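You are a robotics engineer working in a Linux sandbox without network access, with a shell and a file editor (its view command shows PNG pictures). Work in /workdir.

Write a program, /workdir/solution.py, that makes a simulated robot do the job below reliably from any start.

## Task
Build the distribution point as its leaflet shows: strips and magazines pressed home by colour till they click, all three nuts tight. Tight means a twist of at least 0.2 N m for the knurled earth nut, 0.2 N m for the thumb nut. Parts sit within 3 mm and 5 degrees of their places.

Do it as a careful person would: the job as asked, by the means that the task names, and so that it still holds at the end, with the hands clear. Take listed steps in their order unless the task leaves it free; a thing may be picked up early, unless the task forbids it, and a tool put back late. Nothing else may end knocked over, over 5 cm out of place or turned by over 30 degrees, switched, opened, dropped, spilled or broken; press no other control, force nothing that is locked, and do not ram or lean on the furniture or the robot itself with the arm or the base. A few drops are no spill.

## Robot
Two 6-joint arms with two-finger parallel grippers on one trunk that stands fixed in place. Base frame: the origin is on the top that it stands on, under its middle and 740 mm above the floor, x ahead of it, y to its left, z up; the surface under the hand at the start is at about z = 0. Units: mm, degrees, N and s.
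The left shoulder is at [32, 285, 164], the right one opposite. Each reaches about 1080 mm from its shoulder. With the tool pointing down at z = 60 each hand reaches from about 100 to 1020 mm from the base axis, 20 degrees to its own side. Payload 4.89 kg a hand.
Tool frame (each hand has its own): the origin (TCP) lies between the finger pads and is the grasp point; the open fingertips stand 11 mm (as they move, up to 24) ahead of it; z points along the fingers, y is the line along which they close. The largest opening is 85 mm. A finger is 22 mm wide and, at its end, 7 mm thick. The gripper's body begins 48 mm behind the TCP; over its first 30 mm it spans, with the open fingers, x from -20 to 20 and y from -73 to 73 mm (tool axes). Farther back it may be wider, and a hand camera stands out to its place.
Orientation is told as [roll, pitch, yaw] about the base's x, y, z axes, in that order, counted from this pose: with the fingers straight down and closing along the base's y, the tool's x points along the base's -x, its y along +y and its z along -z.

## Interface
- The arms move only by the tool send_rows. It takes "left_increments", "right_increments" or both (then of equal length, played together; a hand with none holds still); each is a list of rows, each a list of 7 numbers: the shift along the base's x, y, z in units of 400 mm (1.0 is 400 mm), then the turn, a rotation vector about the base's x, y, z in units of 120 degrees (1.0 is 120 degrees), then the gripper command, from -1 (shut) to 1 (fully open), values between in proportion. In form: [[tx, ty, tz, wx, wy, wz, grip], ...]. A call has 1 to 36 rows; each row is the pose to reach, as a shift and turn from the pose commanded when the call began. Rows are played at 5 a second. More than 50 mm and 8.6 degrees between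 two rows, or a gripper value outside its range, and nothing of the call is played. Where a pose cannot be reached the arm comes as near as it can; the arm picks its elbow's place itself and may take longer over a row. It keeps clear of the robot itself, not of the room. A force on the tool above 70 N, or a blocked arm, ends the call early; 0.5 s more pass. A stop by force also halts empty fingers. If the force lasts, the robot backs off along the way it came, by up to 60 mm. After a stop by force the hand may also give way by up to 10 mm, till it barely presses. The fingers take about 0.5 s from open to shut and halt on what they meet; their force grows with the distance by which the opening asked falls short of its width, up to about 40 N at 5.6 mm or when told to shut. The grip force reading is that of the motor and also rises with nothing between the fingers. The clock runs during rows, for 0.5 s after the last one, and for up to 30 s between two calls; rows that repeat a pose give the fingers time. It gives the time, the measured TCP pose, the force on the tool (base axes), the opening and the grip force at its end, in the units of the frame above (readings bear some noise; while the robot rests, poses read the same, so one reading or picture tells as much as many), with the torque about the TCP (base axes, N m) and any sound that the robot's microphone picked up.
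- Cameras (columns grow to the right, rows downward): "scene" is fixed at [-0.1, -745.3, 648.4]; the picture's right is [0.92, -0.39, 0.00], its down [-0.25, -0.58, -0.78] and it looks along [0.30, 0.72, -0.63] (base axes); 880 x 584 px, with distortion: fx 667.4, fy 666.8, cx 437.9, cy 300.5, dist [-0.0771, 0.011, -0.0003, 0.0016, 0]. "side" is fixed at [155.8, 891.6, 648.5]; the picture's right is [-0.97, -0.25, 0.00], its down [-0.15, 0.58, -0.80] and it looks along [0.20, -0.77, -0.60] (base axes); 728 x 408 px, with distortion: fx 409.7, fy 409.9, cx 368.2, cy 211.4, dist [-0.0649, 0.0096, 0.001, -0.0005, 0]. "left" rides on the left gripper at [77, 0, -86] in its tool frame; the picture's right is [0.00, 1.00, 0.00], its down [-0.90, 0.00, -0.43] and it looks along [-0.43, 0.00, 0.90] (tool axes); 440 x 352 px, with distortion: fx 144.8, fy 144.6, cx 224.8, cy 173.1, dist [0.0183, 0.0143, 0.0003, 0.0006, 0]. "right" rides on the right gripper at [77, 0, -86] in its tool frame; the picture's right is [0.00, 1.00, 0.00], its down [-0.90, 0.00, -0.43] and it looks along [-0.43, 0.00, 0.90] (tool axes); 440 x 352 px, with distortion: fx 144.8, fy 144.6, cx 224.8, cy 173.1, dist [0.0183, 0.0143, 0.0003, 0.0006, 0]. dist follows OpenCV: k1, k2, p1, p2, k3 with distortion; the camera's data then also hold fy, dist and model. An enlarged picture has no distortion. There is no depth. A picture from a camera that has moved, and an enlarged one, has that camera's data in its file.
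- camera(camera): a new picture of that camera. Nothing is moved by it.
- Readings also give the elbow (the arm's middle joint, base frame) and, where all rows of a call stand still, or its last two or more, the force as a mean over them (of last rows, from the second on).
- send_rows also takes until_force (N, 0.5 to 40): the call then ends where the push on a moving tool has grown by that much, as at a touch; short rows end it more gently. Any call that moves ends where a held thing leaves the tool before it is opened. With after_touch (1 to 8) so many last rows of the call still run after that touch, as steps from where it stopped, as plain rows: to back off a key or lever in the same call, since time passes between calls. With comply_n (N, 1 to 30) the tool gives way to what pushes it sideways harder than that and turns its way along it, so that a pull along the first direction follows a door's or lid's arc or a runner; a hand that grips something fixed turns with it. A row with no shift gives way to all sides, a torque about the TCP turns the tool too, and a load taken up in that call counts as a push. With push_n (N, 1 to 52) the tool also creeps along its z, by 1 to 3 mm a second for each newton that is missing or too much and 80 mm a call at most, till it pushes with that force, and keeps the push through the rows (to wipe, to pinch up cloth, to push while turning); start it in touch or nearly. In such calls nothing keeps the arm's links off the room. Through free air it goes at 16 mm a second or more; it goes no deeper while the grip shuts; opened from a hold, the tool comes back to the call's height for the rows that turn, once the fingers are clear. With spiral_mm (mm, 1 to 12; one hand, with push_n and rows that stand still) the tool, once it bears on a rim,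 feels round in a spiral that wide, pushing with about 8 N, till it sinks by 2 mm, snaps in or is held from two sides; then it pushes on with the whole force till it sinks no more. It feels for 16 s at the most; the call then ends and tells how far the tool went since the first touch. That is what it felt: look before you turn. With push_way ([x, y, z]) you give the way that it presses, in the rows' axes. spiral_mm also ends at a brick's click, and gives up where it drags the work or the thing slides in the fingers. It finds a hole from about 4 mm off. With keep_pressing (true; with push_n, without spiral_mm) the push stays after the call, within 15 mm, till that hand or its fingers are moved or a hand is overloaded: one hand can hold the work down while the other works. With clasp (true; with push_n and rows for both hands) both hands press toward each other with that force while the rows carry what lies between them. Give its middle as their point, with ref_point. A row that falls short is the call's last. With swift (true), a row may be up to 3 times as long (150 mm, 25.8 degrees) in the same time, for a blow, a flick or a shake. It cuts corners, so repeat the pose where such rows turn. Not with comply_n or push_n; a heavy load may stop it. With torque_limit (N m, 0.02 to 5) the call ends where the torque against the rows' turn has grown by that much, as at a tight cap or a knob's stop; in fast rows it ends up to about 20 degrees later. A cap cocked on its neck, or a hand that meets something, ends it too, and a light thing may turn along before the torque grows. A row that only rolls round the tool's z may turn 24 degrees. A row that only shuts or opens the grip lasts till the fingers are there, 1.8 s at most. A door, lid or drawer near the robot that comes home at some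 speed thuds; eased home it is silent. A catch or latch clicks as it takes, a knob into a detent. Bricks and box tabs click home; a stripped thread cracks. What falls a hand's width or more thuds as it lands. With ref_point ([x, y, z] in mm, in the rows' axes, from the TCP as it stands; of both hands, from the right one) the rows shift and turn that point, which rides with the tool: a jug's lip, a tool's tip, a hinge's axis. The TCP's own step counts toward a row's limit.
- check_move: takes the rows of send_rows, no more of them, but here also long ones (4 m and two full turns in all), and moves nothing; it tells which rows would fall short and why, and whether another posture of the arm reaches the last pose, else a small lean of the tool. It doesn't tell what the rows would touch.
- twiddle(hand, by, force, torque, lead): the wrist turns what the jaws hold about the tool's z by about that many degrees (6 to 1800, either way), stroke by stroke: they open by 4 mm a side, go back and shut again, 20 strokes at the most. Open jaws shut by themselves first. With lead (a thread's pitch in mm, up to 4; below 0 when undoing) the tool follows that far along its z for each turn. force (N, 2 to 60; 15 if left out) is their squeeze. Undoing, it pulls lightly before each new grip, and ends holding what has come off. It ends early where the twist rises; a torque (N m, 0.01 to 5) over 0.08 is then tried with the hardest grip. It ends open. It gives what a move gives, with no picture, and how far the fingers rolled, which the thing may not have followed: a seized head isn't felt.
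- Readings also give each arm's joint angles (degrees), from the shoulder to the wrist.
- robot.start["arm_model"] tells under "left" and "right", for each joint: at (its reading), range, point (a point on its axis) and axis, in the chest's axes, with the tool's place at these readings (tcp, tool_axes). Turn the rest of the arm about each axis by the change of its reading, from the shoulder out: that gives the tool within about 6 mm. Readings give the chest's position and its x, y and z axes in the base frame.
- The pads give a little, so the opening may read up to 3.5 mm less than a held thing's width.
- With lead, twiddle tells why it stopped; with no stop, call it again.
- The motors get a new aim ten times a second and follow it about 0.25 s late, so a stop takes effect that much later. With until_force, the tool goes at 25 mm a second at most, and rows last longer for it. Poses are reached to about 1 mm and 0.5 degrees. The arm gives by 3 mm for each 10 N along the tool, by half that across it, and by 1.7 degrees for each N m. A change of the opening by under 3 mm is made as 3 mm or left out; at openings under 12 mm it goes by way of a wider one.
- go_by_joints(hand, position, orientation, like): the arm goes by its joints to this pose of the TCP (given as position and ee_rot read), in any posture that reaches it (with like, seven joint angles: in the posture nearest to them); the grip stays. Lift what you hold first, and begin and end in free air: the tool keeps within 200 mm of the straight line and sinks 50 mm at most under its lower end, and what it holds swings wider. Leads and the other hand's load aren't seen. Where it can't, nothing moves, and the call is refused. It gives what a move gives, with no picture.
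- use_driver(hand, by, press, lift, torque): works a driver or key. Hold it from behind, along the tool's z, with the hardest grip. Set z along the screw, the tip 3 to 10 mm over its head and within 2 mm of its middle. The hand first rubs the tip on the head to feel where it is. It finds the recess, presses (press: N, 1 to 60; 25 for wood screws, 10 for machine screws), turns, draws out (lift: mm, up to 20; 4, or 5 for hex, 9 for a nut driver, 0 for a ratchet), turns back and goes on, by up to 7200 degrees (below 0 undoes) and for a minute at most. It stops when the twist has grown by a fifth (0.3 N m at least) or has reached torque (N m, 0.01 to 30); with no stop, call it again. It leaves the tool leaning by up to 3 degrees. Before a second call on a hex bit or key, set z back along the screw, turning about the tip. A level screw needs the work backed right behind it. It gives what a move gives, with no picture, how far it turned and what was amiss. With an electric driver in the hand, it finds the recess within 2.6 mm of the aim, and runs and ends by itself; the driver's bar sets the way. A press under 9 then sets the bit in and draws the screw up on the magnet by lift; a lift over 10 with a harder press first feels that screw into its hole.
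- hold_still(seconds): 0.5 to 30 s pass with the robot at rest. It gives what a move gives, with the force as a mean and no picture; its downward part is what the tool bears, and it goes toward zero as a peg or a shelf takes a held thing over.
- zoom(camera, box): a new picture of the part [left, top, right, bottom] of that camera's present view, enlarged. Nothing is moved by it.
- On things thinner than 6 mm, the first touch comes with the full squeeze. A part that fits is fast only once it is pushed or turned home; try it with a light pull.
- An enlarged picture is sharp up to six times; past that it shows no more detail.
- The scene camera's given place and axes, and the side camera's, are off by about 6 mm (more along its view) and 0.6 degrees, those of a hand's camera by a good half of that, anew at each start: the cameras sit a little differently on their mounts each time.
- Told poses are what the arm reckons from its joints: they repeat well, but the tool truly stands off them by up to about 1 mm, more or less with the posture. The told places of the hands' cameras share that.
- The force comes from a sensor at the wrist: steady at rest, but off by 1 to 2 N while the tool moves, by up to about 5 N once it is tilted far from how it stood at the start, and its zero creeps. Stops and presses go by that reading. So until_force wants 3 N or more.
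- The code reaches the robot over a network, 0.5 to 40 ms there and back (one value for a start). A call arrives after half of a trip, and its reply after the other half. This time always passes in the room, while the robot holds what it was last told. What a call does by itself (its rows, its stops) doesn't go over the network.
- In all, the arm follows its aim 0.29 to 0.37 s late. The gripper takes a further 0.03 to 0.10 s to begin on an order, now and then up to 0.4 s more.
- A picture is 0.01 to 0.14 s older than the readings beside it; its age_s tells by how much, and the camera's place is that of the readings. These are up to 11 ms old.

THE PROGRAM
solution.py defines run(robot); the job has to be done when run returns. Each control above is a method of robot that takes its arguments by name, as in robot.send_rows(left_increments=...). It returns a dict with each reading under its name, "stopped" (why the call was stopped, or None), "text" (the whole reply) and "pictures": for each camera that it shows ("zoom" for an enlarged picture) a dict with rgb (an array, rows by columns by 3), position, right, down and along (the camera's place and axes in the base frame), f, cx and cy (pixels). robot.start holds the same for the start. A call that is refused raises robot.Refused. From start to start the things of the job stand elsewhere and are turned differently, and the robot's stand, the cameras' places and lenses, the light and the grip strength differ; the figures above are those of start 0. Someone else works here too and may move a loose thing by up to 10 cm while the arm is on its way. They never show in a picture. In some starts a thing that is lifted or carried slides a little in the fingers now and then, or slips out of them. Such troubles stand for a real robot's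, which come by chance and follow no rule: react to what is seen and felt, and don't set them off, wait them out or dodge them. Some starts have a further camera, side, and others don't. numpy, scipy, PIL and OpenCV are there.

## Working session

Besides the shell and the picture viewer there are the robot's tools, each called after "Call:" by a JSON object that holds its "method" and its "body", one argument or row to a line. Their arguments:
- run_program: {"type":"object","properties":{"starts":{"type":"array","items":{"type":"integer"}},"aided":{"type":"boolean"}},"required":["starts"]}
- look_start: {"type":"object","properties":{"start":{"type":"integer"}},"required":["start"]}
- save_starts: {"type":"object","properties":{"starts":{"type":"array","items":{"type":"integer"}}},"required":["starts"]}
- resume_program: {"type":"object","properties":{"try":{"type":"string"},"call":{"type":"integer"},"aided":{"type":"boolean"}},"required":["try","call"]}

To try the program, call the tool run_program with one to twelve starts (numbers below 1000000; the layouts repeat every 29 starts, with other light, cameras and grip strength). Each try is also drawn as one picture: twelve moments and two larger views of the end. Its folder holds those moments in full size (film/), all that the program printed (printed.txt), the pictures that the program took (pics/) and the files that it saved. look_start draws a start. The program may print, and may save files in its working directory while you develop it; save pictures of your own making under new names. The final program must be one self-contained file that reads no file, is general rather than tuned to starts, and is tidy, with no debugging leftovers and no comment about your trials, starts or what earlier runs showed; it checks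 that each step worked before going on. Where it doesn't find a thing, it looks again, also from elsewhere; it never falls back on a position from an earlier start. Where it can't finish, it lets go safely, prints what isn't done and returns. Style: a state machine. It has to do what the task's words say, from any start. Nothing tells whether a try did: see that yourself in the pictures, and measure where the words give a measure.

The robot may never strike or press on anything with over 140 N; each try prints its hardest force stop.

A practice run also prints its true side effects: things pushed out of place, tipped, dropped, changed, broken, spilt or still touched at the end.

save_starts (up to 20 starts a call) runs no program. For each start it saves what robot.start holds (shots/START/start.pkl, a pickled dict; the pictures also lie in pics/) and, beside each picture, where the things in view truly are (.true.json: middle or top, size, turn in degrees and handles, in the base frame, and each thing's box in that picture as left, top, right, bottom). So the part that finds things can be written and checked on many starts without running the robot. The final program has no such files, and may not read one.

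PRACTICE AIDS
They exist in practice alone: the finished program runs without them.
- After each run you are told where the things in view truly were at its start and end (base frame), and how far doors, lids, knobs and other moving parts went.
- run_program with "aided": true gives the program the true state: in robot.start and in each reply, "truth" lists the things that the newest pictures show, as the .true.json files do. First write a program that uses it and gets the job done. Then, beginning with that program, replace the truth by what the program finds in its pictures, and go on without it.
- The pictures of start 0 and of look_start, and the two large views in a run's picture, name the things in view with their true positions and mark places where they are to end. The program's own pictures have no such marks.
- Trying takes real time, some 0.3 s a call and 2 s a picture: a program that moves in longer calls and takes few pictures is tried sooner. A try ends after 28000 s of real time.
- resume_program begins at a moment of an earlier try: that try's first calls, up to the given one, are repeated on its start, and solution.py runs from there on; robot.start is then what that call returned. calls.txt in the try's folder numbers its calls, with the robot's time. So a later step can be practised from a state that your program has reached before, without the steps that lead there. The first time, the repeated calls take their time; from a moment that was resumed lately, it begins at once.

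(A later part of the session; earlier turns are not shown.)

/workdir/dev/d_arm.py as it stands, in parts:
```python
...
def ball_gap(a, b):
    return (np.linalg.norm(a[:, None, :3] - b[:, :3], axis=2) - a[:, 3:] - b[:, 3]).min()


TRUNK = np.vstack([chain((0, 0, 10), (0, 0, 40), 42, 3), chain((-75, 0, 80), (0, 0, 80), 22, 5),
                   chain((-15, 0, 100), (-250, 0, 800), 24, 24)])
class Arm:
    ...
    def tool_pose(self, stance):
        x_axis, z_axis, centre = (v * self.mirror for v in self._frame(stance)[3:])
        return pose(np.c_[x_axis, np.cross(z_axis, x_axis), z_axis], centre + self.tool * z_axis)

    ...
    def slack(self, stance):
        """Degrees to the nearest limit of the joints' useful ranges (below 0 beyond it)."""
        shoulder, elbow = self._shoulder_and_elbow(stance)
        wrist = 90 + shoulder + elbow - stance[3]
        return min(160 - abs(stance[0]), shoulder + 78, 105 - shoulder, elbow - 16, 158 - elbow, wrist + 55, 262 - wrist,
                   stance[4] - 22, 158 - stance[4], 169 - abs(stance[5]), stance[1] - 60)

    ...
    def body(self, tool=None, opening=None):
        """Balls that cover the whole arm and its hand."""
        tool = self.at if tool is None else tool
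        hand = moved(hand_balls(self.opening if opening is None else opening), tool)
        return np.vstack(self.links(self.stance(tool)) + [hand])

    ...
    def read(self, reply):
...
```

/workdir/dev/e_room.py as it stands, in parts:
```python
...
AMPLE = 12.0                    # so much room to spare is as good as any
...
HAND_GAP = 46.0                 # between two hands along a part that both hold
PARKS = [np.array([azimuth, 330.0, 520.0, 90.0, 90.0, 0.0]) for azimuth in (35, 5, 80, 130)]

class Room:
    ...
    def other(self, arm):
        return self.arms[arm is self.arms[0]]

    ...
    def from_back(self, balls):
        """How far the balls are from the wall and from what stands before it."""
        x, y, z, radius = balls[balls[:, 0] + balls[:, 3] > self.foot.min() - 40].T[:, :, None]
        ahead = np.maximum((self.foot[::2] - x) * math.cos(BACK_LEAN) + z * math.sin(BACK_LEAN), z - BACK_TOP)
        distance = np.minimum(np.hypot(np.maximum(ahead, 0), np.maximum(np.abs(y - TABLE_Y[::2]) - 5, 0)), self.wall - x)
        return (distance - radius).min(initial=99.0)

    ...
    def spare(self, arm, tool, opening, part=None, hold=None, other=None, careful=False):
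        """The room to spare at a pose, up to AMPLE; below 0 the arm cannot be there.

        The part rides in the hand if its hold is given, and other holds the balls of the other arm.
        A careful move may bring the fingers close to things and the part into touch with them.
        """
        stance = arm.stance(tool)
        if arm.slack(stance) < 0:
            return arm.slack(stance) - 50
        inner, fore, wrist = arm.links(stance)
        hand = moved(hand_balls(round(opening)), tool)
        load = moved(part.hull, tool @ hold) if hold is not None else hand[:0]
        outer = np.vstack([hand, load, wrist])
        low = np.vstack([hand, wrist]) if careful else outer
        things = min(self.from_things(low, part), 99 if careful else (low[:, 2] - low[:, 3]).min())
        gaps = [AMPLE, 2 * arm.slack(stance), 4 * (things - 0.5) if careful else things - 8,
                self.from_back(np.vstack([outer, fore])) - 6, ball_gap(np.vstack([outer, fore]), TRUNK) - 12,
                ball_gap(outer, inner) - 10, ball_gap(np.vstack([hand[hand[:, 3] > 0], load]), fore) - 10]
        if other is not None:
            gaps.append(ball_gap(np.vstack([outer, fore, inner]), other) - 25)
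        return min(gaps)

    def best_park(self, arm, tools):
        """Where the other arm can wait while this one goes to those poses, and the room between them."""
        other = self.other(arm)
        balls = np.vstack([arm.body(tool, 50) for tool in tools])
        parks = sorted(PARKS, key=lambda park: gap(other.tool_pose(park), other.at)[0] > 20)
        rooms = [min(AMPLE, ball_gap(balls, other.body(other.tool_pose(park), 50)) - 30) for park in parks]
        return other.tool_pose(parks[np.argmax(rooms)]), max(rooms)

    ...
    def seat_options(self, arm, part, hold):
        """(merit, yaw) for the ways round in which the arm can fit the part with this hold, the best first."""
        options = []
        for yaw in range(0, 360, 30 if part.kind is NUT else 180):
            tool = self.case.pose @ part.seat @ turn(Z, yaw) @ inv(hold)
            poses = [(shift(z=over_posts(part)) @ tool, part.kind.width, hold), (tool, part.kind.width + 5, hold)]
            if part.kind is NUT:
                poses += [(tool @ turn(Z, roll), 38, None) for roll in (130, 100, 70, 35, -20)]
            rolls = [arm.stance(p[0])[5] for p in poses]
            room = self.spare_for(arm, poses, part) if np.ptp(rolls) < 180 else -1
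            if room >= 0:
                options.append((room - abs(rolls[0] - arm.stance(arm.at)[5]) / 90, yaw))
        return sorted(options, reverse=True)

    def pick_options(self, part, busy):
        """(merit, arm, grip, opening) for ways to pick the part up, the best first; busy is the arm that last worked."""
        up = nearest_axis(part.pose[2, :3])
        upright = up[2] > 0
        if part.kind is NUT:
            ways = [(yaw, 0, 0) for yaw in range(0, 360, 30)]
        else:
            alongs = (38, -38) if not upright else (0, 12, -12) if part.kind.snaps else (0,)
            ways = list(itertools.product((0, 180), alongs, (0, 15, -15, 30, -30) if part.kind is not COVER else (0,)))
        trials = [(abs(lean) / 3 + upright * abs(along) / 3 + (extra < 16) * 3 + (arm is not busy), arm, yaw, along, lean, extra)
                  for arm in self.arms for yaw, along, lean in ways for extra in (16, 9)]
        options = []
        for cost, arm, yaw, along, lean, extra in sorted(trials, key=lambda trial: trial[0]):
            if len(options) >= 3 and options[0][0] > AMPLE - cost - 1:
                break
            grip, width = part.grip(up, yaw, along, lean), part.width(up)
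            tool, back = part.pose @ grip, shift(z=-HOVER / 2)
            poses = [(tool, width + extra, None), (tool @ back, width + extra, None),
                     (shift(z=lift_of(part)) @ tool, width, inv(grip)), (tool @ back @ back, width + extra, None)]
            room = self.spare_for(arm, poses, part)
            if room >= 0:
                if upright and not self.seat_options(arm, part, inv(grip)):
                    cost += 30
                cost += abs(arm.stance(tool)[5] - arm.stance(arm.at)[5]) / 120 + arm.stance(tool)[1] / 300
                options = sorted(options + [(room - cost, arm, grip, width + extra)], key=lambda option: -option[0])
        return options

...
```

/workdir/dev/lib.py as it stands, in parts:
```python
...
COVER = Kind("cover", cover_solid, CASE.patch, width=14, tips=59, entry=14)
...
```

```bash
cd /workdir/dev; cat x_common.py dv.py build.py sl.py; echo ------; cat x6.py; echo -----; cat p3.py p1.py; cat ../layouts.txt | head -60
```

```text
import pickle, time
def down(x,y,z,yaw): return shift(x,y,z)@turn(Z,yaw)@TOOL_DOWN
def rep(A,tag,r=None,t0=None):
    r=A.reply if r is None else r
    txt=r['text']
    extra=[l for l in txt.split('\n') if not l.startswith(('left_','right_','chest','time_s'))]
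    print(tag,'t',r['time_s'],'p',A.measured[:3,3].round(1),'rot',r[A.side+'_ee_rot'],'F',A.force,'M',A.moment,'w',A.opening,r[A.side+'_finger_force'],'|',' / '.join(extra),flush=True)
def snap(A,name,box=(170,130,280,218)):
    p=A.robot.zoom(camera=A.side,box=list(box))['pictures']['zoom']
    cv2.imwrite(name+'.png',p['rgb'][:,:,::-1]); pickle.dump(p,open(name+'.pkl','wb'))
def setup(robot,start=0):
    now=robot.start
    robot.start=pickle.load(open(f'/workdir/shots/{start}/start.pkl','rb'))
    L,R=Arm(robot,'left'),Arm(robot,'right')
    for A in (L,R):
        if A.side+'_position' in now: A.read(now); A.at=A.measured
    return L,R
def over(A,x,y,z,yaw,hi=150,opening=None):
    p=A.at.copy(); 
    if p[2,3]<hi-1: p[2,3]=hi; A.slide(p)
    A.slide(down(x,y,max(hi,z),yaw),opening,step=45)
    if z<hi: A.slide(down(x,y,z,yaw))
def pick(A,x,y,z,yaw,opening):
    over(A,x,y,z,yaw,opening=opening); rep(A,'at pick'); A.set_fingers(0); rep(A,'shut')
def resume(robot):
    L,R=setup(robot)
    R.read(robot.hold_still(seconds=0.5)); R.at=R.measured; L.read(R.reply); L.at=L.measured
    for A in (L,R): A.grip=-1 if A.reply[A.side+'_finger_force']>10 else 2*A.opening/85.3-1
    return L,R
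def press(A,tag,x,y,z0,z1,yaw,forces=(10,20,30,40)):
    A.send([down(x,y,z,yaw) for z in np.linspace(z0,z1,6)],until_force=5); rep(A,tag+' touch'); snap(A,tag+'_touch',(150,110,300,230))
    for f in forces:
        A.send([A.at]*4,push_n=f); rep(A,tag+' push %d'%f)
    snap(A,tag+'_pushed',(150,110,300,230))
def grab(A,x,y,z,yaw,opening):
    for k in range(3):
        pick(A,x,y,z,yaw,opening)
        snap(A,'grab%d_%d'%(x,k))
        for dz in (5,15,40,100):
            A.send([down(x,y,z+dz,yaw)]*2 if dz<50 else A.line(down(x,y,z+dz,yaw))); rep(A,'lift %d'%dz)
            if A.reply['stopped']: break
        else: return
class Logged:
    def __init__(s,robot): s._r=robot; s.start=robot.start; s.Refused=robot.Refused; s._f=open('log.txt','w'); s._n=0
    def __getattr__(s,name):
        def call(**kw):
            t=time.time(); r=getattr(s._r,name)(**kw); s._n+=1
            args={k:(f"{len(v)} rows, last {np.round(np.array(v[-1])*([400]*3+[120]*3+[1]),2).tolist()}" if k.endswith('increments') else v) for k,v in kw.items()}
            side='left' if ('left_increments' in kw or kw.get('hand')=='left') else 'right'
            other='right' if side=='left' else 'left'
            lines=[l for l in r['text'].split('\n') if not l.startswith(('chest',other+'_',side+'_elbow',side+' joints allow'))]
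            s._f.write(f"#{s._n} {name} {args} real {time.time()-t:.1f}\n    "+'; '.join(lines).replace(side+'_','')[:900]+'\n'); s._f.flush()
            return r
        return call
import sys,pickle,glob,json,time
sys.path.insert(0,'/workdir/dev')
from lib import *
CAM=pose(np.c_[[0,1,0],[-math.cos(math.radians(25.5)),0,-math.sin(math.radians(25.5))],[-math.sin(math.radians(25.5)),0,math.cos(math.radians(25.5))]],(77,0,-86))
def load(run,name): return pickle.load(open(f'/workdir/runs/{run}/{name}.pkl','rb'))
def dots(v,S,T,img=None,k=1,col=(255,0,255),r=0.8):
    im=cv2.resize(v.rgb[:,:,::-1],None,fx=k,fy=k,interpolation=cv2.INTER_CUBIC) if img is None else img
    P,_=v.outline(S,T,0)
    for u in (v.project(P)+0.5)*k-0.5: cv2.circle(im,(int(u[0]*16),int(u[1]*16)),int(r*16),col,-1,cv2.LINE_AA,4)
    return im
def mont(ims,cols,name='m'):
    h=max(i.shape[0] for i in ims); w=max(i.shape[1] for i in ims)
    M=np.zeros(((len(ims)+cols-1)//cols*h,cols*w,3),np.uint8)
    for k,i in enumerate(ims): M[k//cols*h:k//cols*h+i.shape[0],k%cols*w:k%cols*w+i.shape[1]]=i
    cv2.imwrite(f'/workdir/pics/{name}.png',M)
def truth(s):
    th={}
    for f in glob.glob(f'/workdir/shots/{s}/pics/*.true.json'):
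        for t in json.load(open(f))['things']:
            if 'size' in t: th[(t['name'],tuple(t['centre']))]=t
    return list(th.values())
np.set_printoptions(precision=2,suppress=True,linewidth=160)
import sys,glob,os
os.chdir('/workdir/dev')
files=sorted(glob.glob('[a-h]_*.py'))
src=''.join(open(f).read() for f in files)
open('lib.py','w').write(src)
if len(sys.argv)>1:
    extra=''.join(open(f).read() for f in sys.argv[1:] if f!='final')
    open('../solution.py','w').write(src+extra)
import sys,re
t=open(sys.argv[1]).read().split('\n#')
a=int(sys.argv[2]) if len(sys.argv)>2 else 0; b=int(sys.argv[3]) if len(sys.argv)>3 else 10**9
for e in t:
    e=e.lstrip('#'); n=int(e.split()[0])
    if not a<=n<=b or ' zoom ' in e[:12]: continue
    e=e.replace('\n    ',' -> ')
    for x,y in [("_increments",""),("the force on the tool changed by as much as was asked","FORCE"),("the commanded pose now lies on the row's line, as far along as the tool got",""),("the commanded pose is now the measured one","=meas"),("send_rows ",""),("position: ","p"),("ee_rot: ","r"),("mean force: ","mF"),("finger_force: ","ff"),("force: ","F"),("moment: ","M"),("width: ","w"),("time_s: ","t"),("'",""),(", ",","),(".0,",","),(".0]","]"),("stopped in row","STOP")]: e=e.replace(x,y)
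    if len(sys.argv)<5: e=re.sub(r'joint angles: \[[^\]]*\];?','',e)
    print(e.strip())
------
def up(A,z=150):
    p=A.at.copy(); p[2,3]=z; A.send(A.line(p)+[p]); rep(A,'up'); A.at=A.measured
def seat(A,tag,x,y,z0,z1,yaw,zs):
    over(A,x,y,z0+5,yaw); snap(A,tag+'_hover',(150,110,300,230))
    A.send([down(x,y,z,yaw) for z in np.linspace(z0,z1,6)],until_force=5); rep(A,'touch'); snap(A,tag+'_touch',(150,110,300,230))
    if A.at[2,3]>zs: A.send([A.at]*2,push_n=8,spiral_mm=3); rep(A,'spiral')
    for f in (10,15,20,25,30):
        A.send([shift(z=-k*3)@A.at for k in range(1,8)],until_force=f); rep(A,'press %d'%f)
    snap(A,tag+'_pushed',(150,110,300,230))
    A.send([shift(z=k*1)@A.at for k in range(1,4)],until_force=5); rep(A,'pull')
    A.set_fingers(32); rep(A,'open')
    up(A)
    snap(A,tag+'_end',(150,80,300,200))
def run(robot):
    robot=Logged(robot)
    L,R=resume(robot)
    up(R,200)
    grab(R,295,-198,38,12,40)
    seat(R,'mag',339,116.5,95,50,-89.5,79)
    R.slide(down(400,-450,300,0),step=45)
    grab(L,280,391,82,147-180,40)
    up(L,230)
    over(L,275,116,190,-90,hi=230); snap(L,'cover_hover',(80,20,380,260))
    L.send([down(275,116,z,-90) for z in np.linspace(180,100,12)],until_force=5); rep(L,'touch'); snap(L,'cover_touch',(80,20,380,260))
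    if L.at[2,3]>116: L.send([L.at]*2,push_n=8,spiral_mm=4); rep(L,'spiral')
    L.send([shift(z=-k*4)@L.at for k in range(1,10)],until_force=12); rep(L,'press'); snap(L,'cover_pressed',(80,20,380,260))
    x,y=L.at[:2,3]
    L.set_fingers(32); up(L,200)
    grab(L,445,139,28,0,45); up(L,190)
    over(L,x,y+87,135,0,hi=190); snap(L,'nut_hover')
    L.send([down(x,y+87,z,0) for z in np.linspace(130,105,6)],until_force=5); rep(L,'nut down'); snap(L,'nut_down')
    for k in range(3):
        L.read(robot.twiddle(hand='left',by=1800,force=15,torque=0.3,lead=1.0)); L.at=L.measured; rep(L,'twiddle')
        snap(L,'nut_tw%d'%k)
        if L.reply['stopped'] or L.reply.get('fingers rolled',0)<1700: break
    L.grip=0; up(L,220)
-----
from p2 import *
import sys
data,TP=pickle.load(open('colours.pkl','rb'))
class Fake:
    def __init__(s,st): s.start=st
def views_of(s):
    st=load(f'015_start{s}','start'); A={k:Arm(Fake(st),k) for k in('left','right')}; out=[]
    for y,side in ST:
        p=load(f'015_start{s}','s%d'%y); v=View(p,M[s,side])
        for a in A.values(): a.read(p['reading']); a.at=a.measured
        o=A['left' if side=='right' else 'right']
        v.blank_out(np.vstack([TRUNK,o.body(),*A[side].links(A[side].stance(A[side].at))[:2]]))
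        v.screens=[(hand_solid(85.3),A[side].at)]; out.append(v)
    return out
kinds={}
for p in [case]+parts: kinds.setdefault((p.colour,PATCHES[p.kind]),{}).setdefault(p.kind,p)
def examine(v,things,seed):
    res=[]
    for th in things:
        ups=[Z,Y,-Y] if th.kind in('strip','magazine') else [Z]
        for up in ups:
            for dy in ((0,90,180,270) if th.kind=='case' else (0,)):
                P=on_table(seed[1],seed[2],seed[3]+dy)@th.resting(up); fr=on_table(seed[1],seed[2],seed[3]+dy)
                big=th.kind in('case','cover'); r=20 if th.kind=='case' else 10
                rot={'nut':0,'grommet':20,'cover':8}.get(th.kind,6)
                Q,q=v.search(th.sketch,P,fr,(30,30,.3,.1,.1,30),(r,r,0,0,0,rot),(2.5,2.5,1,1,1,{'grommet':10,'cover':2}.get(th.kind,3)),th.colour,1)
                l,sh=v.likeness(th.sketch,Q,th.colour)
                res.append((q,th,Q,l,sh))
    return sorted(res,key=lambda r:-r[0])
if __name__=='__main__':
    rows=[]
    for s in map(int,sys.argv[1:]):
        t0=time.time(); V=views_of(s); tr=[(th,t,TP.get((s,tuple(t['centre'])))) for th,t in true_things(s)]
        for i,v in enumerate(V):
            for (col,patch),ths in kinds.items():
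                for seed in v.notice(col,patch,{'case':1}.get(list(ths)[0],4)):
                    r=examine(v,ths.values(),seed); q,th,Q,l,sh=r[0]
                    c=apply(Q,th.middle); tag='FALSE'
                    for k,(tt,t,tp) in enumerate(tr):
                        if np.hypot(*(c[:2]-t['centre'][:2]))<7 and tt.kind==th.kind and (tp is None or tp[0]==col or th.kind=='cover') and (t['tilt']>45)==(Q[2,2]<.5):
                            tag='ok%d'%k
                            if th.kind!='nut' and tp and abs(wrap((heading(Q)-t['yaw'])*(1 if th.kind=='case' else 2)))>14: tag='YAW%d'%k
                            if t['tilt']>45 and tp and Q[:3,2]@tp[1][:3,2]<0: tag='FLIP%d'%k
                    rows.append((s,i,th.kind,col,tag,seed[0],q,l,sh,r[1][0] if len(r)>1 else 0,c))
        got={r[4] for r in rows if r[0]==s and r[8]>.8}
        print(s,'time',round(time.time()-t0,1),'missing',[(tt.kind,t['centre']) for k,(tt,t,_) in enumerate(tr) if 'ok%d'%k not in got],flush=True)
    pickle.dump(rows,open('rows%s.pkl'%sys.argv[1],'wb'))
from dv import *
from scipy.optimize import least_squares
def lines(h=42.6,ti=1.2,to=6.6,base=-26.5,tip=11,xf=10.8,cz=8.5,kx=-9.0):
    out=[]
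    for s in(1,-1):
        out+=[((11,s*(h+to),base+1),(11,s*(h+to),tip-7)),((11,s*(h+ti),base+1),(11,s*(h+ti),tip-7)),
                ((11,s*(h+2),base),(11,s*(h+6),base)),((-xf,s*h,base+5),(-xf,s*h,tip-7)),((-4,s*h,tip),(4,s*h,tip)),
                ((10,s*(h+1.5),cz),(10,s*(h+5.5),cz))]
    return out
def pads(**k): return Solid([(0,1,0,1,-20,-19,'~')],lines=lines(**k))
starts=[1,2,3,4,7,8,11,13,15,18,22,26]
if __name__=='__main__':
    ims=[]; par=dict(ti=1.2,to=6.6,base=-26.5,xf=10.8,cz=8.5); M={}
    for it in range(3):
        S=pads(**par); data=[]
        for s in starts:
            for side in('left','right'):
                p=load(f'015_start{s}',side+'_f'); v=View(p,np.eye(4)); T=v.pose@inv(CAM); fr=T@CAM
                P,q=v.search(S,T,fr,(4,4,6,.4,.4,.4),grid((-7,7,1),(-7,7,1),(-12,12,1.5),0,0,0),1.0)
                m=inv(v.pose)@T@inv(P)@v.pose; M[s,side]=m
                obs=[]
                for n in('_fl','_fr'):
                    w=View(load(f'015_start{s}',side+n),m); W=apply(T,S.points); ok=w.shows(W,8); u=w.project(W)
                    nn=unit(w.project(apply(T,S.points+.1*S.tangents))-u)[:,::-1]*(1,-1)
                    o,st=w.nearest_edges(u[ok],nn[ok],4); idx=np.flatnonzero(ok)[st>2.5]
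                    obs.append((w,idx,(u[ok]+o[:,None]*nn[ok])[st>2.5],nn[idx]))
                data.append((T,fr,obs,s,side,q))
                if it==2 and len(ims)<12: ims.append(dots(v,S,P))
        keys=list(par)
        def res(x):
            pts=np.vstack([np.linspace(a,b,12) for a,b in np.array(lines(**dict(zip(keys,x))),float)]); r=[]
            for k,(T,fr,obs,*_) in enumerate(data):
                W=apply(twisted(T,fr,x[len(keys)+6*k:len(keys)+6*k+6]),pts)
                for w,idx,u,n in obs: r.append(((w.project(W[idx])-u)*n).sum(1))
            return np.concatenate(r)
        o=least_squares(res,np.r_[list(par.values()),np.zeros(6*len(data))],loss='soft_l1',f_scale=0.3,max_nfev=6)
        par=dict(zip(keys,o.x)); print({k:round(float(x),2) for k,x in par.items()},np.median(abs(o.fun)))
    D=o.x[len(keys):].reshape(-1,6); A=[]
    for d,(T,fr,obs,s,side,q) in zip(D,data):
        print(s,side,to_twist(M[s,side]),round(q,2),'6x change',d,'at pad',(apply(from_twist(d),apply(inv(CAM),[0,0,0]))-apply(inv(CAM),[0,0,0])))
        A.append(to_twist(M[s,side]@inv(from_twist(d))))
    print(np.mean(A,0),np.std(A,0))
    pickle.dump(M,open('mounts.pkl','wb')); mont(ims,4)
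==  0 ['scene', 'side', 'left', 'right'] [530, 187, 380] [513, -282, 272] 144.8 (352, 440, 3) [  -0. -745.  648.] 667.4 (584, 880, 3)
    magazine (201,-259 y9)(250,-378 y160 T90)(295,-198 y12); grommet (413,-28 y-111)(428,-139 y-69); cover (280,391 y147); case (280,115 y-90); leaflet (588,117 y-90); bar (351,-311 y-60); nut (445,23 y-93); strip (124,-95 y31 T90)(254,-92 y-90)(329,-95 y-98); nut (420,85 y-108)(445,139 y150)
==  1 ['scene', 'side', 'left', 'right'] [583, 175, 293] [653, -282, 292] 144.8 (352, 440, 3) [ 478. -832.  684.] 609.7 (584, 880, 3)
    magazine (227,-261 y10)(377,-294 y-5)(387,-437 y-150 T90); grommet (133,36 y124)(496,-134 y-36); cover (283,363 y-141); case (312,66 y-96); leaflet (631,94 y-90); bar (419,-240 y23); nut (474,-55 y70); strip (155,-186 y169 T90)(261,-141 y-98)(419,-138 y-78); nut (470,42 y-123)(472,213 y-125)
==  2 ['scene', 'side', 'left', 'right'] [545, 135, 284] [553, -494, 286] 144.8 (352, 440, 3) [ 376. -576. 1013.] 620.6 (584, 880, 3)
    magazine (198,-212 y-3)(300,-388 y-12 T90)(328,-290 y2); grommet (487,-21 y75)(568,-286 y8); cover (306,380 y23); case (304,94 y-103); leaflet (626,65 y-90); bar (431,-392 y-28); nut (339,-73 y-101); strip (229,-119 y93 T90)(315,-185 y-101)(401,-182 y-101); nut (489,167 y-28)(490,48 y-179)
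==  3 ['scene', 'side', 'left', 'right'] [388, -20, 374] [470, -447, 363] 144.8 (352, 440, 3) [298. 623. 813.] 745.3 (584, 880, 3)
    magazine (236,-449 y22 T90)(316,-368 y-2)(449,-369 y157 T90); grommet (235,-176 y70)(493,-132 y-124); cover (236,231 y156); case (330,-35 y-90); leaflet (626,-35 y-90); bar (205,-338 y124); nut (389,-205 y71); strip (136,-146 y-179 T90)(317,-257 y-102)(441,-261 y-6 T90); nut (461,65 y56)(468,-63 y123)
==  4 ['scene', 'side', 'left', 'right'] [466, 94, 367] [509, -394, 335] 144.8 (352, 440, 3) [  21.   85. 1168.] 690.1 (584, 880, 3)
    magazine (301,-299 y6)(317,-235 y7)(419,-393 y-80 T90); grommet (355,-147 y-11)(455,-249 y-153); cover (359,358 y-117); case (319,78 y-94); leaflet (629,64 y-91); bar (178,-295 y-147); nut (477,-75 y62); strip (119,-62 y91 T90)(229,-111 y21 T90)(416,-131 y-75); nut (473,148 y-105)(491,-2 y-83)
==  5 ['scene', 'side', 'left', 'right'] [542, 146, 369] [526, -280, 331] 144.8 (352, 440, 3) [149. 884. 677.] 558.3 (584, 880, 3)
    magazine (161,-265 y7)(256,-188 y2)(308,-370 y-108 T90); grommet (375,-312 y-163)(404,-59 y-71); cover (284,390 y66); case (260,115 y-92); leaflet (578,84 y-91); bar (403,-154 y-63); nut (399,13 y74); strip (151,-90 y-177 T90)(256,-85 y-79)(344,-107 y-88); nut (400,193 y-130)(407,109 y107)
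==  6 ['scene', 'side', 'left', 'right'] [561, -20, 312] [480, -396, 306] 144.8 (352, 440, 3) [ -341. -1040.   883.] 745.3 (584, 880, 3)
    magazine (269,-467 y175 T90)(301,-402 y10)(318,-334 y3); grommet (494,-353 y-150)(553,-359 y-180); cover (332,253 y179); case (321,-44 y-92); leaflet (625,6 y-92); bar (75,-71 y43); nut (470,-78 y-106); strip (149,-179 y-94)(344,-230 y-97)(399,-242 y-100); nut (338,109 y-2)(477,8 y-47)
==  7 ['scene', 'side', 'left', 'right'] [612, 55, 283] [653, -282, 283] 144.8 (352, 440, 3) [381. 785. 750.] 660.8 (584, 880, 3)
    magazine (245,-333 y14)(285,-445 y-70 T90)(407,-274 y31); grommet (152,2 y70)(473,125 y-116); cover (274,382 y-174); case (330,65 y-90); leaflet (631,73 y-89); bar (126,-261 y-167); nut (477,-49 y87); strip (165,-158 y90 T90)(275,-180 y141 T90)(444,-113 y164 T90); nut (477,187 y-153)(481,62 y76)
==  8 ['scene', 'side', 'left', 'right'] [536, 164, 357] [569, -370, 274] 144.8 (352, 440, 3) [ -92.  315. 1453.] 745.3 (584, 880, 3)
    magazine (208,-323 y0 T90)(285,-257 y13)(424,-413 y13 T90); grommet (85,-42 y122)(528,-258 y-42); cover (295,373 y-89); case (281,104 y59); leaflet (626,65 y-90); bar (411,-272 y143); nut (463,-40 y-101); strip (243,-141 y-85)(294,-151 y-81)(414,-146 y2 T90); nut (484,146 y-47)(485,55 y101)
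==  9 ['scene', 'side', 'left', 'right'] [625, 176, 299] [588, -258, 283] 144.8 (352, 440, 3) [-332. -743. 1595.] 745.3 (584, 880, 3)
    magazine (273,-278 y0)(311,-433 y84 T90)(384,-326 y0); grommet (475,-42 y-6)(479,-334 y-37); cover (358,356 y136); case (323,86 y-91); leaflet (619,70 y-89); bar (472,20 y46); nut (470,-109 y-133); strip (217,-107 y141 T90)(311,-138 y-97)(366,-122 y-79); nut (457,169 y-116)(477,88 y86)
==  10 ['scene', 'side', 'left', 'right'] [502, 250, 350] [632, -234, 307] 144.8 (352, 440, 3) [ 71. 867. 664.] 562.4 (584, 880, 3)
    magazine (244,-353 y-47 T90)(262,-187 y4)(279,-232 y0); grommet (379,-51 y155)(432,-176 y151); cover (323,402 y-127); case (216,117 y160); leaflet (576,115 y-90); bar (412,-128 y-165); nut (409,68 y14); strip (144,-118 y-112)(275,-89 y-93)(329,-91 y-83); nut (407,-5 y-170)(444,201 y68)
?? 11 {'name': 'white kit box right lid wing', 'centre': [258.0, -920.0, 1.0], 'handles': [[275.0, -907.0, 1.0]], 'moves': 'turns', 'axis': [0.0, -1.0, 0.0], 'pivot': [238.0, -923.0, 1.0], 'now': 0.0, 'shut_open': [90.0, 0.0]}
?? 11 {'name': 'white kit box right lid wing', 'centre': [258.0, -920.0, 1.0], 'handles': [[275.0, -907.0, 1.0]], 'moves': 'turns', 'axis': [0.0, -1.0, 0.0], 'pivot': [238.0, -923.0, 1.0], 'now': 0.0, 'shut_open': [90.0, 0.0], 'box': [454, 384, 517, 431]}
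?? 11 {'name': 'white kit box right lid wing', 'centre': [258.0, -920.0, 1.0], 'handles': [[275.0, -907.0, 1.0]], 'moves': 'turns', 'axis': [0.0, -1.0, 0.0], 'pivot': [238.0, -923.0, 1.0], 'now': 0.0, 'shut_open': [90.0, 0.0]}
?? 11 {'name': 'white kit box right lid wing', 'centre': [258.0, -920.0, 1.0], 'handles': [[275.0, -907.0, 1.0]], 'moves': 'turns', 'axis': [0.0, -1.0, 0.0], 'pivot': [238.0, -923.0, 1.0], 'now': 0.0, 'shut_open': [90.0, 0.0], 'box': [150, 102, 211, 119]}
==  11 ['scene', 'side', 'left', 'right'] [560, -32, 339] [320, -794, 380] 144.8 (352, 440, 3) [376. 616. 695.] 691.5 (584, 880, 3)
    magazine (194,-574 y-12)(236,-352 y94 T90)(289,-481 y152 T90); grommet (148,-293 y-156)(485,-470 y-55); cover (350,139 y-148); case (319,-135 y-88); leaflet (629,-203 y-90); bar (403,-493 y-2); nut (492,-302 y-140); strip (171,-196 y99 T90)(308,-342 y-89)(397,-345 y-35 T90); nut (448,-170 y84)(477,-60 y-53)
==  12 ['scene', 'side', 'left', 'right'] [617, 82, 299] [515, -482, 339] 144.8 (352, 440, 3) [367. 815. 750.] 680.8 (584, 880, 3)
    magazine (306,-455 y-179 T90)(329,-329 y-42)(334,-247 y-2 T90); grommet (401,-159 y-7)(464,-140 y-168); cover (363,333 y65); case (303,59 y-92); leaflet (637,76 y-90); bar (191,-300 y-145); nut (489,-72 y65); strip (212,-159 y141 T90)(306,-136 y-88)(346,-148 y-89); nut (445,-5 y-119)(477,147 y136)
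==  13 ['scene', 'side', 'left', 'right'] [525, 198, 322] [496, -261, 344] 144.8 (352, 440, 3) [ -222. -1055.  1387.] 745.3 (584, 880, 3)
    magazine (204,-353 y131 T90)(224,-199 y174 T90)(229,-259 y8); grommet (116,39 y-27)(352,-187 y-39); cover (349,435 y174); case (291,163 y-81); leaflet (585,108 y-91); bar (507,-197 y96); nut (416,-94 y-72); strip (59,-131 y51 T90)(220,-98 y125 T90)(359,-52 y-78); nut (422,-40 y159)(433,221 y-128)
?? 14 {'name': 'white kit box right lid wing', 'centre': [259.0, -920.0, 1.0], 'handles': [[275.0, -907.0, 1.0]], 'moves': 'turns', 'axis': [0.0, -1.0, 0.0], 'pivot': [238.0, -923.0, 1.0], 'now': 0.0, 'shut_open': [90.0, 0.0], 'box': [226, 561, 275, 610]}
?? 14 {'name': 'white kit box right lid wing', 'centre': [259.0, -920.0, 1.0], 'handles': [[275.0, -907.0, 1.0]], 'moves': 'turns', 'axis': [0.0, -1.0, 0.0], 'pivot': [238.0, -923.0, 1.0], 'now': 0.0, 'shut_open': [90.0, 0.0], 'box': [499, 90, 528, 126]}
?? 14 {'name': 'white kit box right lid wing', 'centre': [259.0, -920.0, 1.0], 'handles': [[275.0, -907.0, 1.0]], 'moves': 'turns', 'axis': [0.0, -1.0, 0.0], 'pivot': [238.0, -923.0, 1.0], 'now': 0.0, 'shut_open': [90.0, 0.0]}
?? 14 {'name': 'white kit box right lid wing', 'centre': [259.0, -920.0, 1.0], 'handles': [[275.0, -907.0, 1.0]], 'moves': 'turns', 'axis': [0.0, -1.0, 0.0], 'pivot': [238.0, -923.0, 1.0], 'now': 0.0, 'shut_open': [90.0, 0.0], 'box': [191, 147, 254, 163]}
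==  14 ['scene', 'side', 'left', 'right'] [559, -55, 322] [208, -917, 301] 144.8 (352, 440, 3) [ 590. -893. 1072.] 643.0 (584, 880, 3)
    magazine (262,-433 y1)(311,-518 y-23)(407,-638 y174 T90); grommet (280,-597 y-84)(326,-363 y29); cover (188,177 y-90); case (296,-79 y-5); leaflet (628,-133 y-91); bar (532,-543 y20); nut (453,-195 y-65); strip (90,-175 y-98 T90)(259,-267 y-97)(386,-341 y-87); nut (389,-236 y89)(458,-72 y12)
==  15 ['scene', 'side', 'left', 'right'] [388, 26, 379] [441, -477, 366] 144.8 (352, 440, 3) [  58. -890.  670.] 638.9 (584, 880, 3)
    magazine (359,-492 y-63 T90)(386,-341 y2)(413,-389 y-8); grommet (176,-356 y132)(506,-138 y-81); cover (257,271 y-162); case (310,-4 y-105); leaflet (626,-35 y-90); bar (458,-198 y23); nut (468,-142 y97); strip (93,-82 y7 T90)(308,-227 y-93)(364,-249 y-86 T90); nut (470,-72 y15)(481,44 y-87)
?? 16 {'name': 'white kit box lid flap', 'centre': [150.0, -1111.0, 1.0], 'handles': [[150.0, -1096.0, 1.0]], 'moves': 'turns', 'axis': [1.0, 0.0, 0.0], 'pivot': [150.0, -1133.0, 1.0], 'now': 0.0, 'shut_open': [90.0, 0.0], 'box': [312, 158, 372, 185]}
?? 16 {'name': 'white kit box lid flap', 'centre': [150.0, -1111.0, 1.0], 'handles': [[150.0, -1096.0, 1.0]], 'moves': 'turns', 'axis': [1.0, 0.0, 0.0], 'pivot': [150.0, -1133.0, 1.0], 'now': 0.0, 'shut_open': [90.0, 0.0], 'box': [482, 351, 523, 401]}
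?? 16 {'name': 'white kit box lid flap', 'centre': [150.0, -1111.0, 1.0], 'handles': [[150.0, -1096.0, 1.0]], 'moves': 'turns', 'axis': [1.0, 0.0, 0.0], 'pivot': [150.0, -1133.0, 1.0], 'now': 0.0, 'shut_open': [90.0, 0.0]}
?? 16 {'name': 'white kit box lid flap', 'centre': [150.0, -1111.0, 1.0], 'handles': [[150.0, -1096.0, 1.0]], 'moves': 'turns', 'axis': [1.0, 0.0, 0.0], 'pivot': [150.0, -1133.0, 1.0], 'now': 0.0, 'shut_open': [90.0, 0.0], 'box': [139, 77, 167, 142]}
==  16 ['scene', 'side', 'left', 'right'] [386, -40, 340] [208, -914, 366] 144.8 (352, 440, 3) [578.  85. 926.] 576.8 (584, 880, 3)
    magazine (215,-820 y-18)(265,-932 y-113 T90)(273,-746 y-13); grommet (372,-777 y-179)(489,-568 y-153); cover (230,-152 y-122); case (306,-429 y-88); bar (559,-758 y-42); nut (472,-517 y58); tray (385,85 y-93); strip (183,-596 y-89)(298,-632 y94 T90)(401,-641 y-133 T90); nut (482,-371 y47)(486,-297 y-128)
==  17 ['scene', 'side', 'left', 'right'] [467, 86, 345] [627, -319, 329] 144.8 (352, 440, 3) [435. 743. 782.] 622.4 (584, 880, 3)
    magazine (96,-162 y93 T90)(246,-405 y-135 T90)(343,-308 y-7); grommet (439,-301 y-11)(453,76 y115); cover (372,360 y-165); case (276,50 y1); leaflet (626,65 y-90); bar (474,-162 y-11); nut (436,-58 y-116); strip (173,-156 y-88 T90)(236,-157 y-99)(361,-191 y86 T90); nut (440,23 y-50)(457,206 y-33)
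?? 18 {'name': 'white kit box lid flap', 'centre': [150.0, -811.0, 1.0], 'handles': [[150.0, -796.0, 1.0]], 'moves': 'turns', 'axis': [1.0, 0.0, 0.0], 'pivot': [150.0, -833.0, 1.0], 'now': 0.0, 'shut_open': [90.0, 0.0], 'box': [664, 110, 750, 169]}
?? 18 {'name': 'white kit box lid flap', 'centre': [150.0, -811.0, 1.0], 'handles': [[150.0, -796.0, 1.0]], 'moves': 'turns', 'axis': [1.0, 0.0, 0.0], 'pivot': [150.0, -833.0, 1.0], 'now': 0.0, 'shut_open': [90.0, 0.0], 'box': [222, 402, 303, 431]}
?? 18 {'name': 'white kit box lid flap', 'centre': [150.0, -811.0, 1.0], 'handles': [[150.0, -796.0, 1.0]], 'moves': 'turns', 'axis': [1.0, 0.0, 0.0], 'pivot': [150.0, -833.0, 1.0], 'now': 0.0, 'shut_open': [90.0, 0.0]}
?? 18 {'name': 'white kit box lid flap', 'centre': [150.0, -811.0, 1.0], 'handles': [[150.0, -796.0, 1.0]], 'moves': 'turns', 'axis': [1.0, 0.0, 0.0], 'pivot': [150.0, -833.0, 1.0], 'now': 0.0, 'shut_open': [90.0, 0.0], 'box': [214, 92, 230, 154]}
==  18 ['scene', 'side', 'left', 'right'] [386, -39, 333] [169, -809, 350] 144.8 (352, 440, 3) [-166.  202.  985.] 745.3 (584, 880, 3)
    magazine (155,-568 y1 T90)(303,-486 y-8)(306,-436 y4); grommet (156,-277 y-165)(487,-24 y-45); cover (289,145 y-1); case (344,-136 y-89); leaflet (629,-153 y-93); bar (100,-222 y81); nut (461,-279 y-75); strip (210,-370 y-89)(265,-324 y-86)(435,-356 y178 T90); nut (479,-196 y-99)(485,-90 y-142)
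?? 19 {'name': 'white kit box lid flap', 'centre': [150.0, -911.0, 1.0], 'handles': [[150.0, -896.0, 1.0]], 'moves': 'turns', 'axis': [1.0, 0.0, 0.0], 'pivot': [150.0, -933.0, 1.0], 'now': 0.0, 'shut_open': [90.0, 0.0]}
?? 19 {'name': 'white kit box right lid wing', 'centre': [259.0, -1020.0, 1.0], 'handles': [[275.0, -1007.0, 1.0]], 'moves': 'turns', 'axis': [0.0, -1.0, 0.0], 'pivot': [238.0, -1023.0, 1.0], 'now': 0.0, 'shut_open': [90.0, 0.0]}
?? 19 {'name': 'white kit box lid flap', 'centre': [150.0, -911.0, 1.0], 'handles': [[150.0, -896.0, 1.0]], 'moves': 'turns', 'axis': [1.0, 0.0, 0.0], 'pivot': [150.0, -933.0, 1.0], 'now': 0.0, 'shut_open': [90.0, 0.0], 'box': [422, 68, 466, 88]}
?? 19 {'name': 'white kit box right lid wing', 'centre': [259.0, -1020.0, 1.0], 'handles': [[275.0, -1007.0, 1.0]], 'moves': 'turns', 'axis': [0.0, -1.0, 0.0], 'pivot': [238.0, -1023.0, 1.0], 'now': 0.0, 'shut_open': [90.0, 0.0], 'box': [413, 45, 432, 66]}
?? 19 {'name': 'white kit box lid flap', 'centre': [150.0, -911.0, 1.0], 'handles': [[150.0, -896.0, 1.0]], 'moves': 'turns', 'axis': [1.0, 0.0, 0.0], 'pivot': [150.0, -933.0, 1.0], 'now': 0.0, 'shut_open': [90.0, 0.0]}
?? 19 {'name': 'white kit box right lid wing', 'centre': [259.0, -1020.0, 1.0], 'handles': [[275.0, -1007.0, 1.0]], 'moves': 'turns', 'axis': [0.0, -1.0, 0.0], 'pivot': [238.0, -1023.0, 1.0], 'now': 0.0, 'shut_open': [90.0, 0.0]}
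```

View /workdir/start0/pics/000_scene.png

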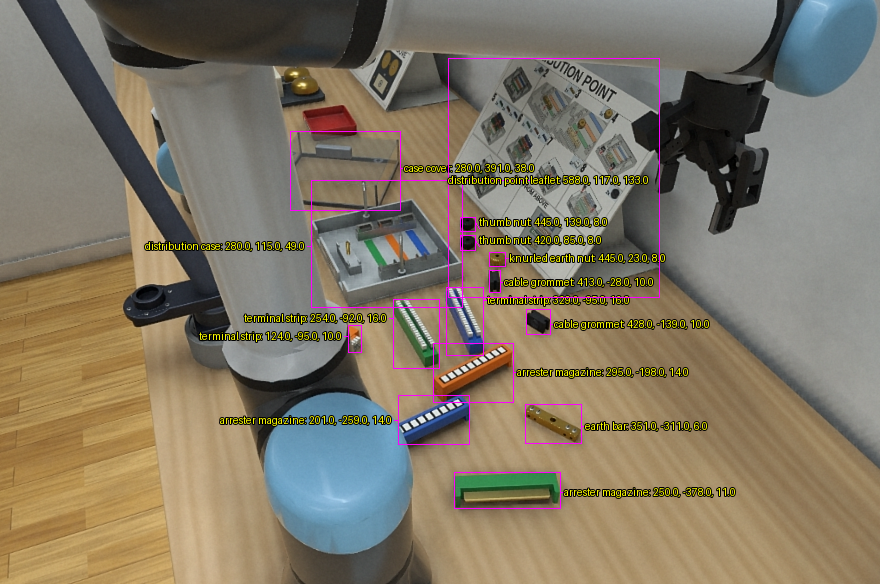

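```bash
cd /workdir/dev; python3 - <<'E'
import re
s=open('e_room.py').read()
s=s.replace("for azimuth in (35, 5, 80, 130)]","for azimuth in (35, 80, 5, 120, 155)]")
old=s[s.index("        gaps = [AMPLE, 2 * arm.slack"):s.index("        return min(gaps)")]
new='''        gaps = [AMPLE, 2 * arm.slack(stance), 4 * (things - 0.5) if careful else things - 8,
                self.from_back(np.vstack([outer, fore])) - 6, ball_gap(np.vstack([outer, fore, inner]), TRUNK) - 10,
                ball_gap(wrist, inner) - 30, ball_gap(np.vstack([hand, load]), inner) - 18,
                ball_gap(np.vstack([hand[hand[:, 3] > 0], load]), fore) - 10]
        if other is not None:
            gaps.append(ball_gap(np.vstack([outer, fore, inner]), other) - 22)
'''
s=s.replace(old,new)
s=s.replace("other.body(other.tool_pose(park), 50)) - 30)","other.body(other.tool_pose(park), 50)) - 24)")
s=s.replace("(tool, part.kind.width + 5, hold)]","(tool, part.kind.width, hold)]")
s=s.replace("(0, 15, -15, 30, -30) if part.kind is not COVER else (0,)","(0, 15, -15, 30, -30, 45, -45) if part.kind is not COVER else (0,)")
open('e_room.py','w').write(s)
E
python3 build.py; (python3 q1.py 0 $(seq 0 14) > /tmp/qa.txt &  python3 q1.py 0 $(seq 15 28) > /tmp/qb.txt; wait); cat /tmp/qa.txt /tmp/qb.txt
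```

```text
0 cpu 10 s 138 r11/10 r10/12 r10/11 r10/12 r11>11/11 l10/12 l10/12 l9>12/1 l8/2 r10/1 r9/11 l9/12 l10/12
1 cpu 10 s 122 r11/11 r10/12 r9/11 r10/12 l9>12/11 r10/12 r11/12 r11>12/1 l9/2 r10/2 r9/11 r10/12 r10/12
2 cpu 8 s 120 r11/11 r11/12 r10/12 r7/12 r11/12 r11>12/11 l10/12 r9/2 l8>12/1 l8/1 l9/11 l9/12 l10/12
3 cpu 9 s 159 l-1/11 l10/12 l4/11 l10/12 l10/12 l10>12/11 r10>11/11 l9>11/1 r10>11/1 l9/1 l11/12 l9/12 l10/12
4 cpu 9 s 149 l8/11 l10/12 r9/11 r11/12 r11>11/11 l10>11/11 r10/12 r10>12/1 r10/2 l8/1 l11/11 l10/12 l9/12
5 cpu 7 s 138 r10/10 r10/10 r10/11 r11/12 r10>12/11 l10/12 l10/12 l9>11/1 l8/2 r10/1 r9/12 l10/12 l11/12
6 cpu 7 s 103 r-1/11 r10/12 r10/12 r10/12 r11/12 r11/12 l9/12 l9/1 r5>12/1 l9/1 l11/11 l11/12 l10/12
7 cpu 12 s 156 l8/11 l10/12 l10/11 l11/12 l10>12/11 r10>11/11 r10>12/11 l9>12/1 l8/2 r10/2 r9/11 r10/12 r10/12
8 cpu 10 s 130 r10/11 r10/12 r10/11 r10/12 r11/11 r10>11/11 l10/11 l9/2 l9>12/2 r11>12/1 r8/12 r10/12 r10/12
9 cpu 7 s 126 r10/11 r10/12 r10/11 r10/11 r11/12 r10>12/11 l10/12 r10/2 l8>12/1 l8/1 l11/12 l10/12 l10/12
10 cpu 9 s 113 r11/10 r10/11 r10/12 r10/12 r10/11 r10/11 r10/12 l8>12/1 r5/1 r11/1 l10/12 l11/12 l10/12
11 cpu 9 s 193 r11/11 r10/12 l3/11 r9/11 l8/12 r10>11/11 l10>12/11 r5>12/1 l9>11/1 r1/2 l9/11 l10/12 r9/12
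12 cpu 9 s 147 l8/11 l10/12 r9/12 r10/11 r10>12/11 l-0/12 l10/12 l9/1 r6>12/1 r10>12/1 l10/11 l10/12 l10/12
13 cpu 9 s 157 r10/11 r10/12 r10/11 r10/11 r11>12/11 l10/12 l10>12/11 r9>12/1 l9/1 l9>12/1 l10/12 l10/12 l11/12
14 cpu 9 s 163 r10/10 r10/12 l8/12 r5/12 l9>11/12 r11/12 l8/11 r9>11/2 r5/1 l7/2 l11/11 l10/11 r9/12
15 cpu 9 s 121 r10/11 r10/12 first grommet NOPICK [ 176. -356.] second grommet NOPICK [ 506. -138.] r10>12/11 l9>11/11 r11/12 r11/2 r11/2 r11>12/1 l9/11 l10/12 l10/12
16 cpu 14 s 194 r-21 DOWN l4/11 r-20 DOWN r-19 DOWN r-19 DOWN r-4/1 r-5/5 r10>12/11 r2/11 r11>7 DOWN r9/11 r10/1 r10/1 r10>7 DOWN r9/1 r-20 DOWN r-19 DOWN r-19 DOWN r10/12 r11/12
17 cpu 7 s 148 r10/11 r10/12 r11/12 r9/11 r10/11 r10>11/12 r9>11/12 r10/1 r9>12/2 l9>12/2 l10/12 l10/12 l11/12
18 cpu 8 s 154 l9/11 r10/12 r9/11 l8/11 l4/12 r10>12/11 l9/12 l8/1 r5/2 r1>12/1 l10/11 r9/12 r10/12
19 cpu 9 s 156 earth bar NOPICK [ 582. -487.] r11/4 r1/3 r9/5 r10/10 l8/12 l6>11/11 r11/2 r11>12/1 r4>12/1 l11/12 r10/12 r11/12
20 cpu 12 s 187 r-5/0 r-28 DOWN l9/12 r-21 DOWN r-19 DOWN r-19 DOWN l8/12 r5/1 r-3>12/12 r10/12 r5/2 r11/2 r10>12/2 l10/11 l9/12 r10/12
21 cpu 9 s 158 l8/10 l10/11 r10/11 l9/11 l10/12 l10>12/11 r10>12/11 r10/1 r11/1 l8>11/1 l10/12 l10/12 l10/12
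22 cpu 8 s 118 l8/10 l10/12 r9/11 r10/12 r11>12/11 l9/12 l10/12 l5/1 l9/1 r5>12/1 l10/11 l10/12 l10/12
23 cpu 9 s 133 r11/11 r10/12 r9/11 l9/11 l10/12 l10/12 r9/12 r10>11/1 l9>12/1 l8/1 l9/11 l10/12 l9/12
24 cpu 8 s 124 r10/11 r11/12 r10/12 r11/12 r10/12 r11/12 r10>12/11 l9/1 l8>12/1 r11/2 l10/11 l10/12 l9/12
25 cpu 8 s 126 r10/11 r10/12 r1/12 l9/12 r10>12/11 l10/12 l10>12/11 r11/2 l8/1 l9/1 r8/11 r10/12 r10/12
26 cpu 7 s 113 r-10/-0 r10/12 r11/12 r10/12 r11>12/12 l9/11 l9/11 l9>12/2 r11/1 l8/2 l10/11 l10/12 l10/12
27 cpu 7 s 143 l8/11 l10/12 l8/12 r9/11 r11/12 r10/12 r11>12/11 l9/1 l9>11/1 l8/1 l11/12 l11/12 l11/12
28 cpu 8 s 144 r10/11 r10/12 r11/12 r10/11 r10/11 r10/11 l9>12/12 r8/1 l3>12/2 l8>11/2 l10/11 l10/12 l10/12
```

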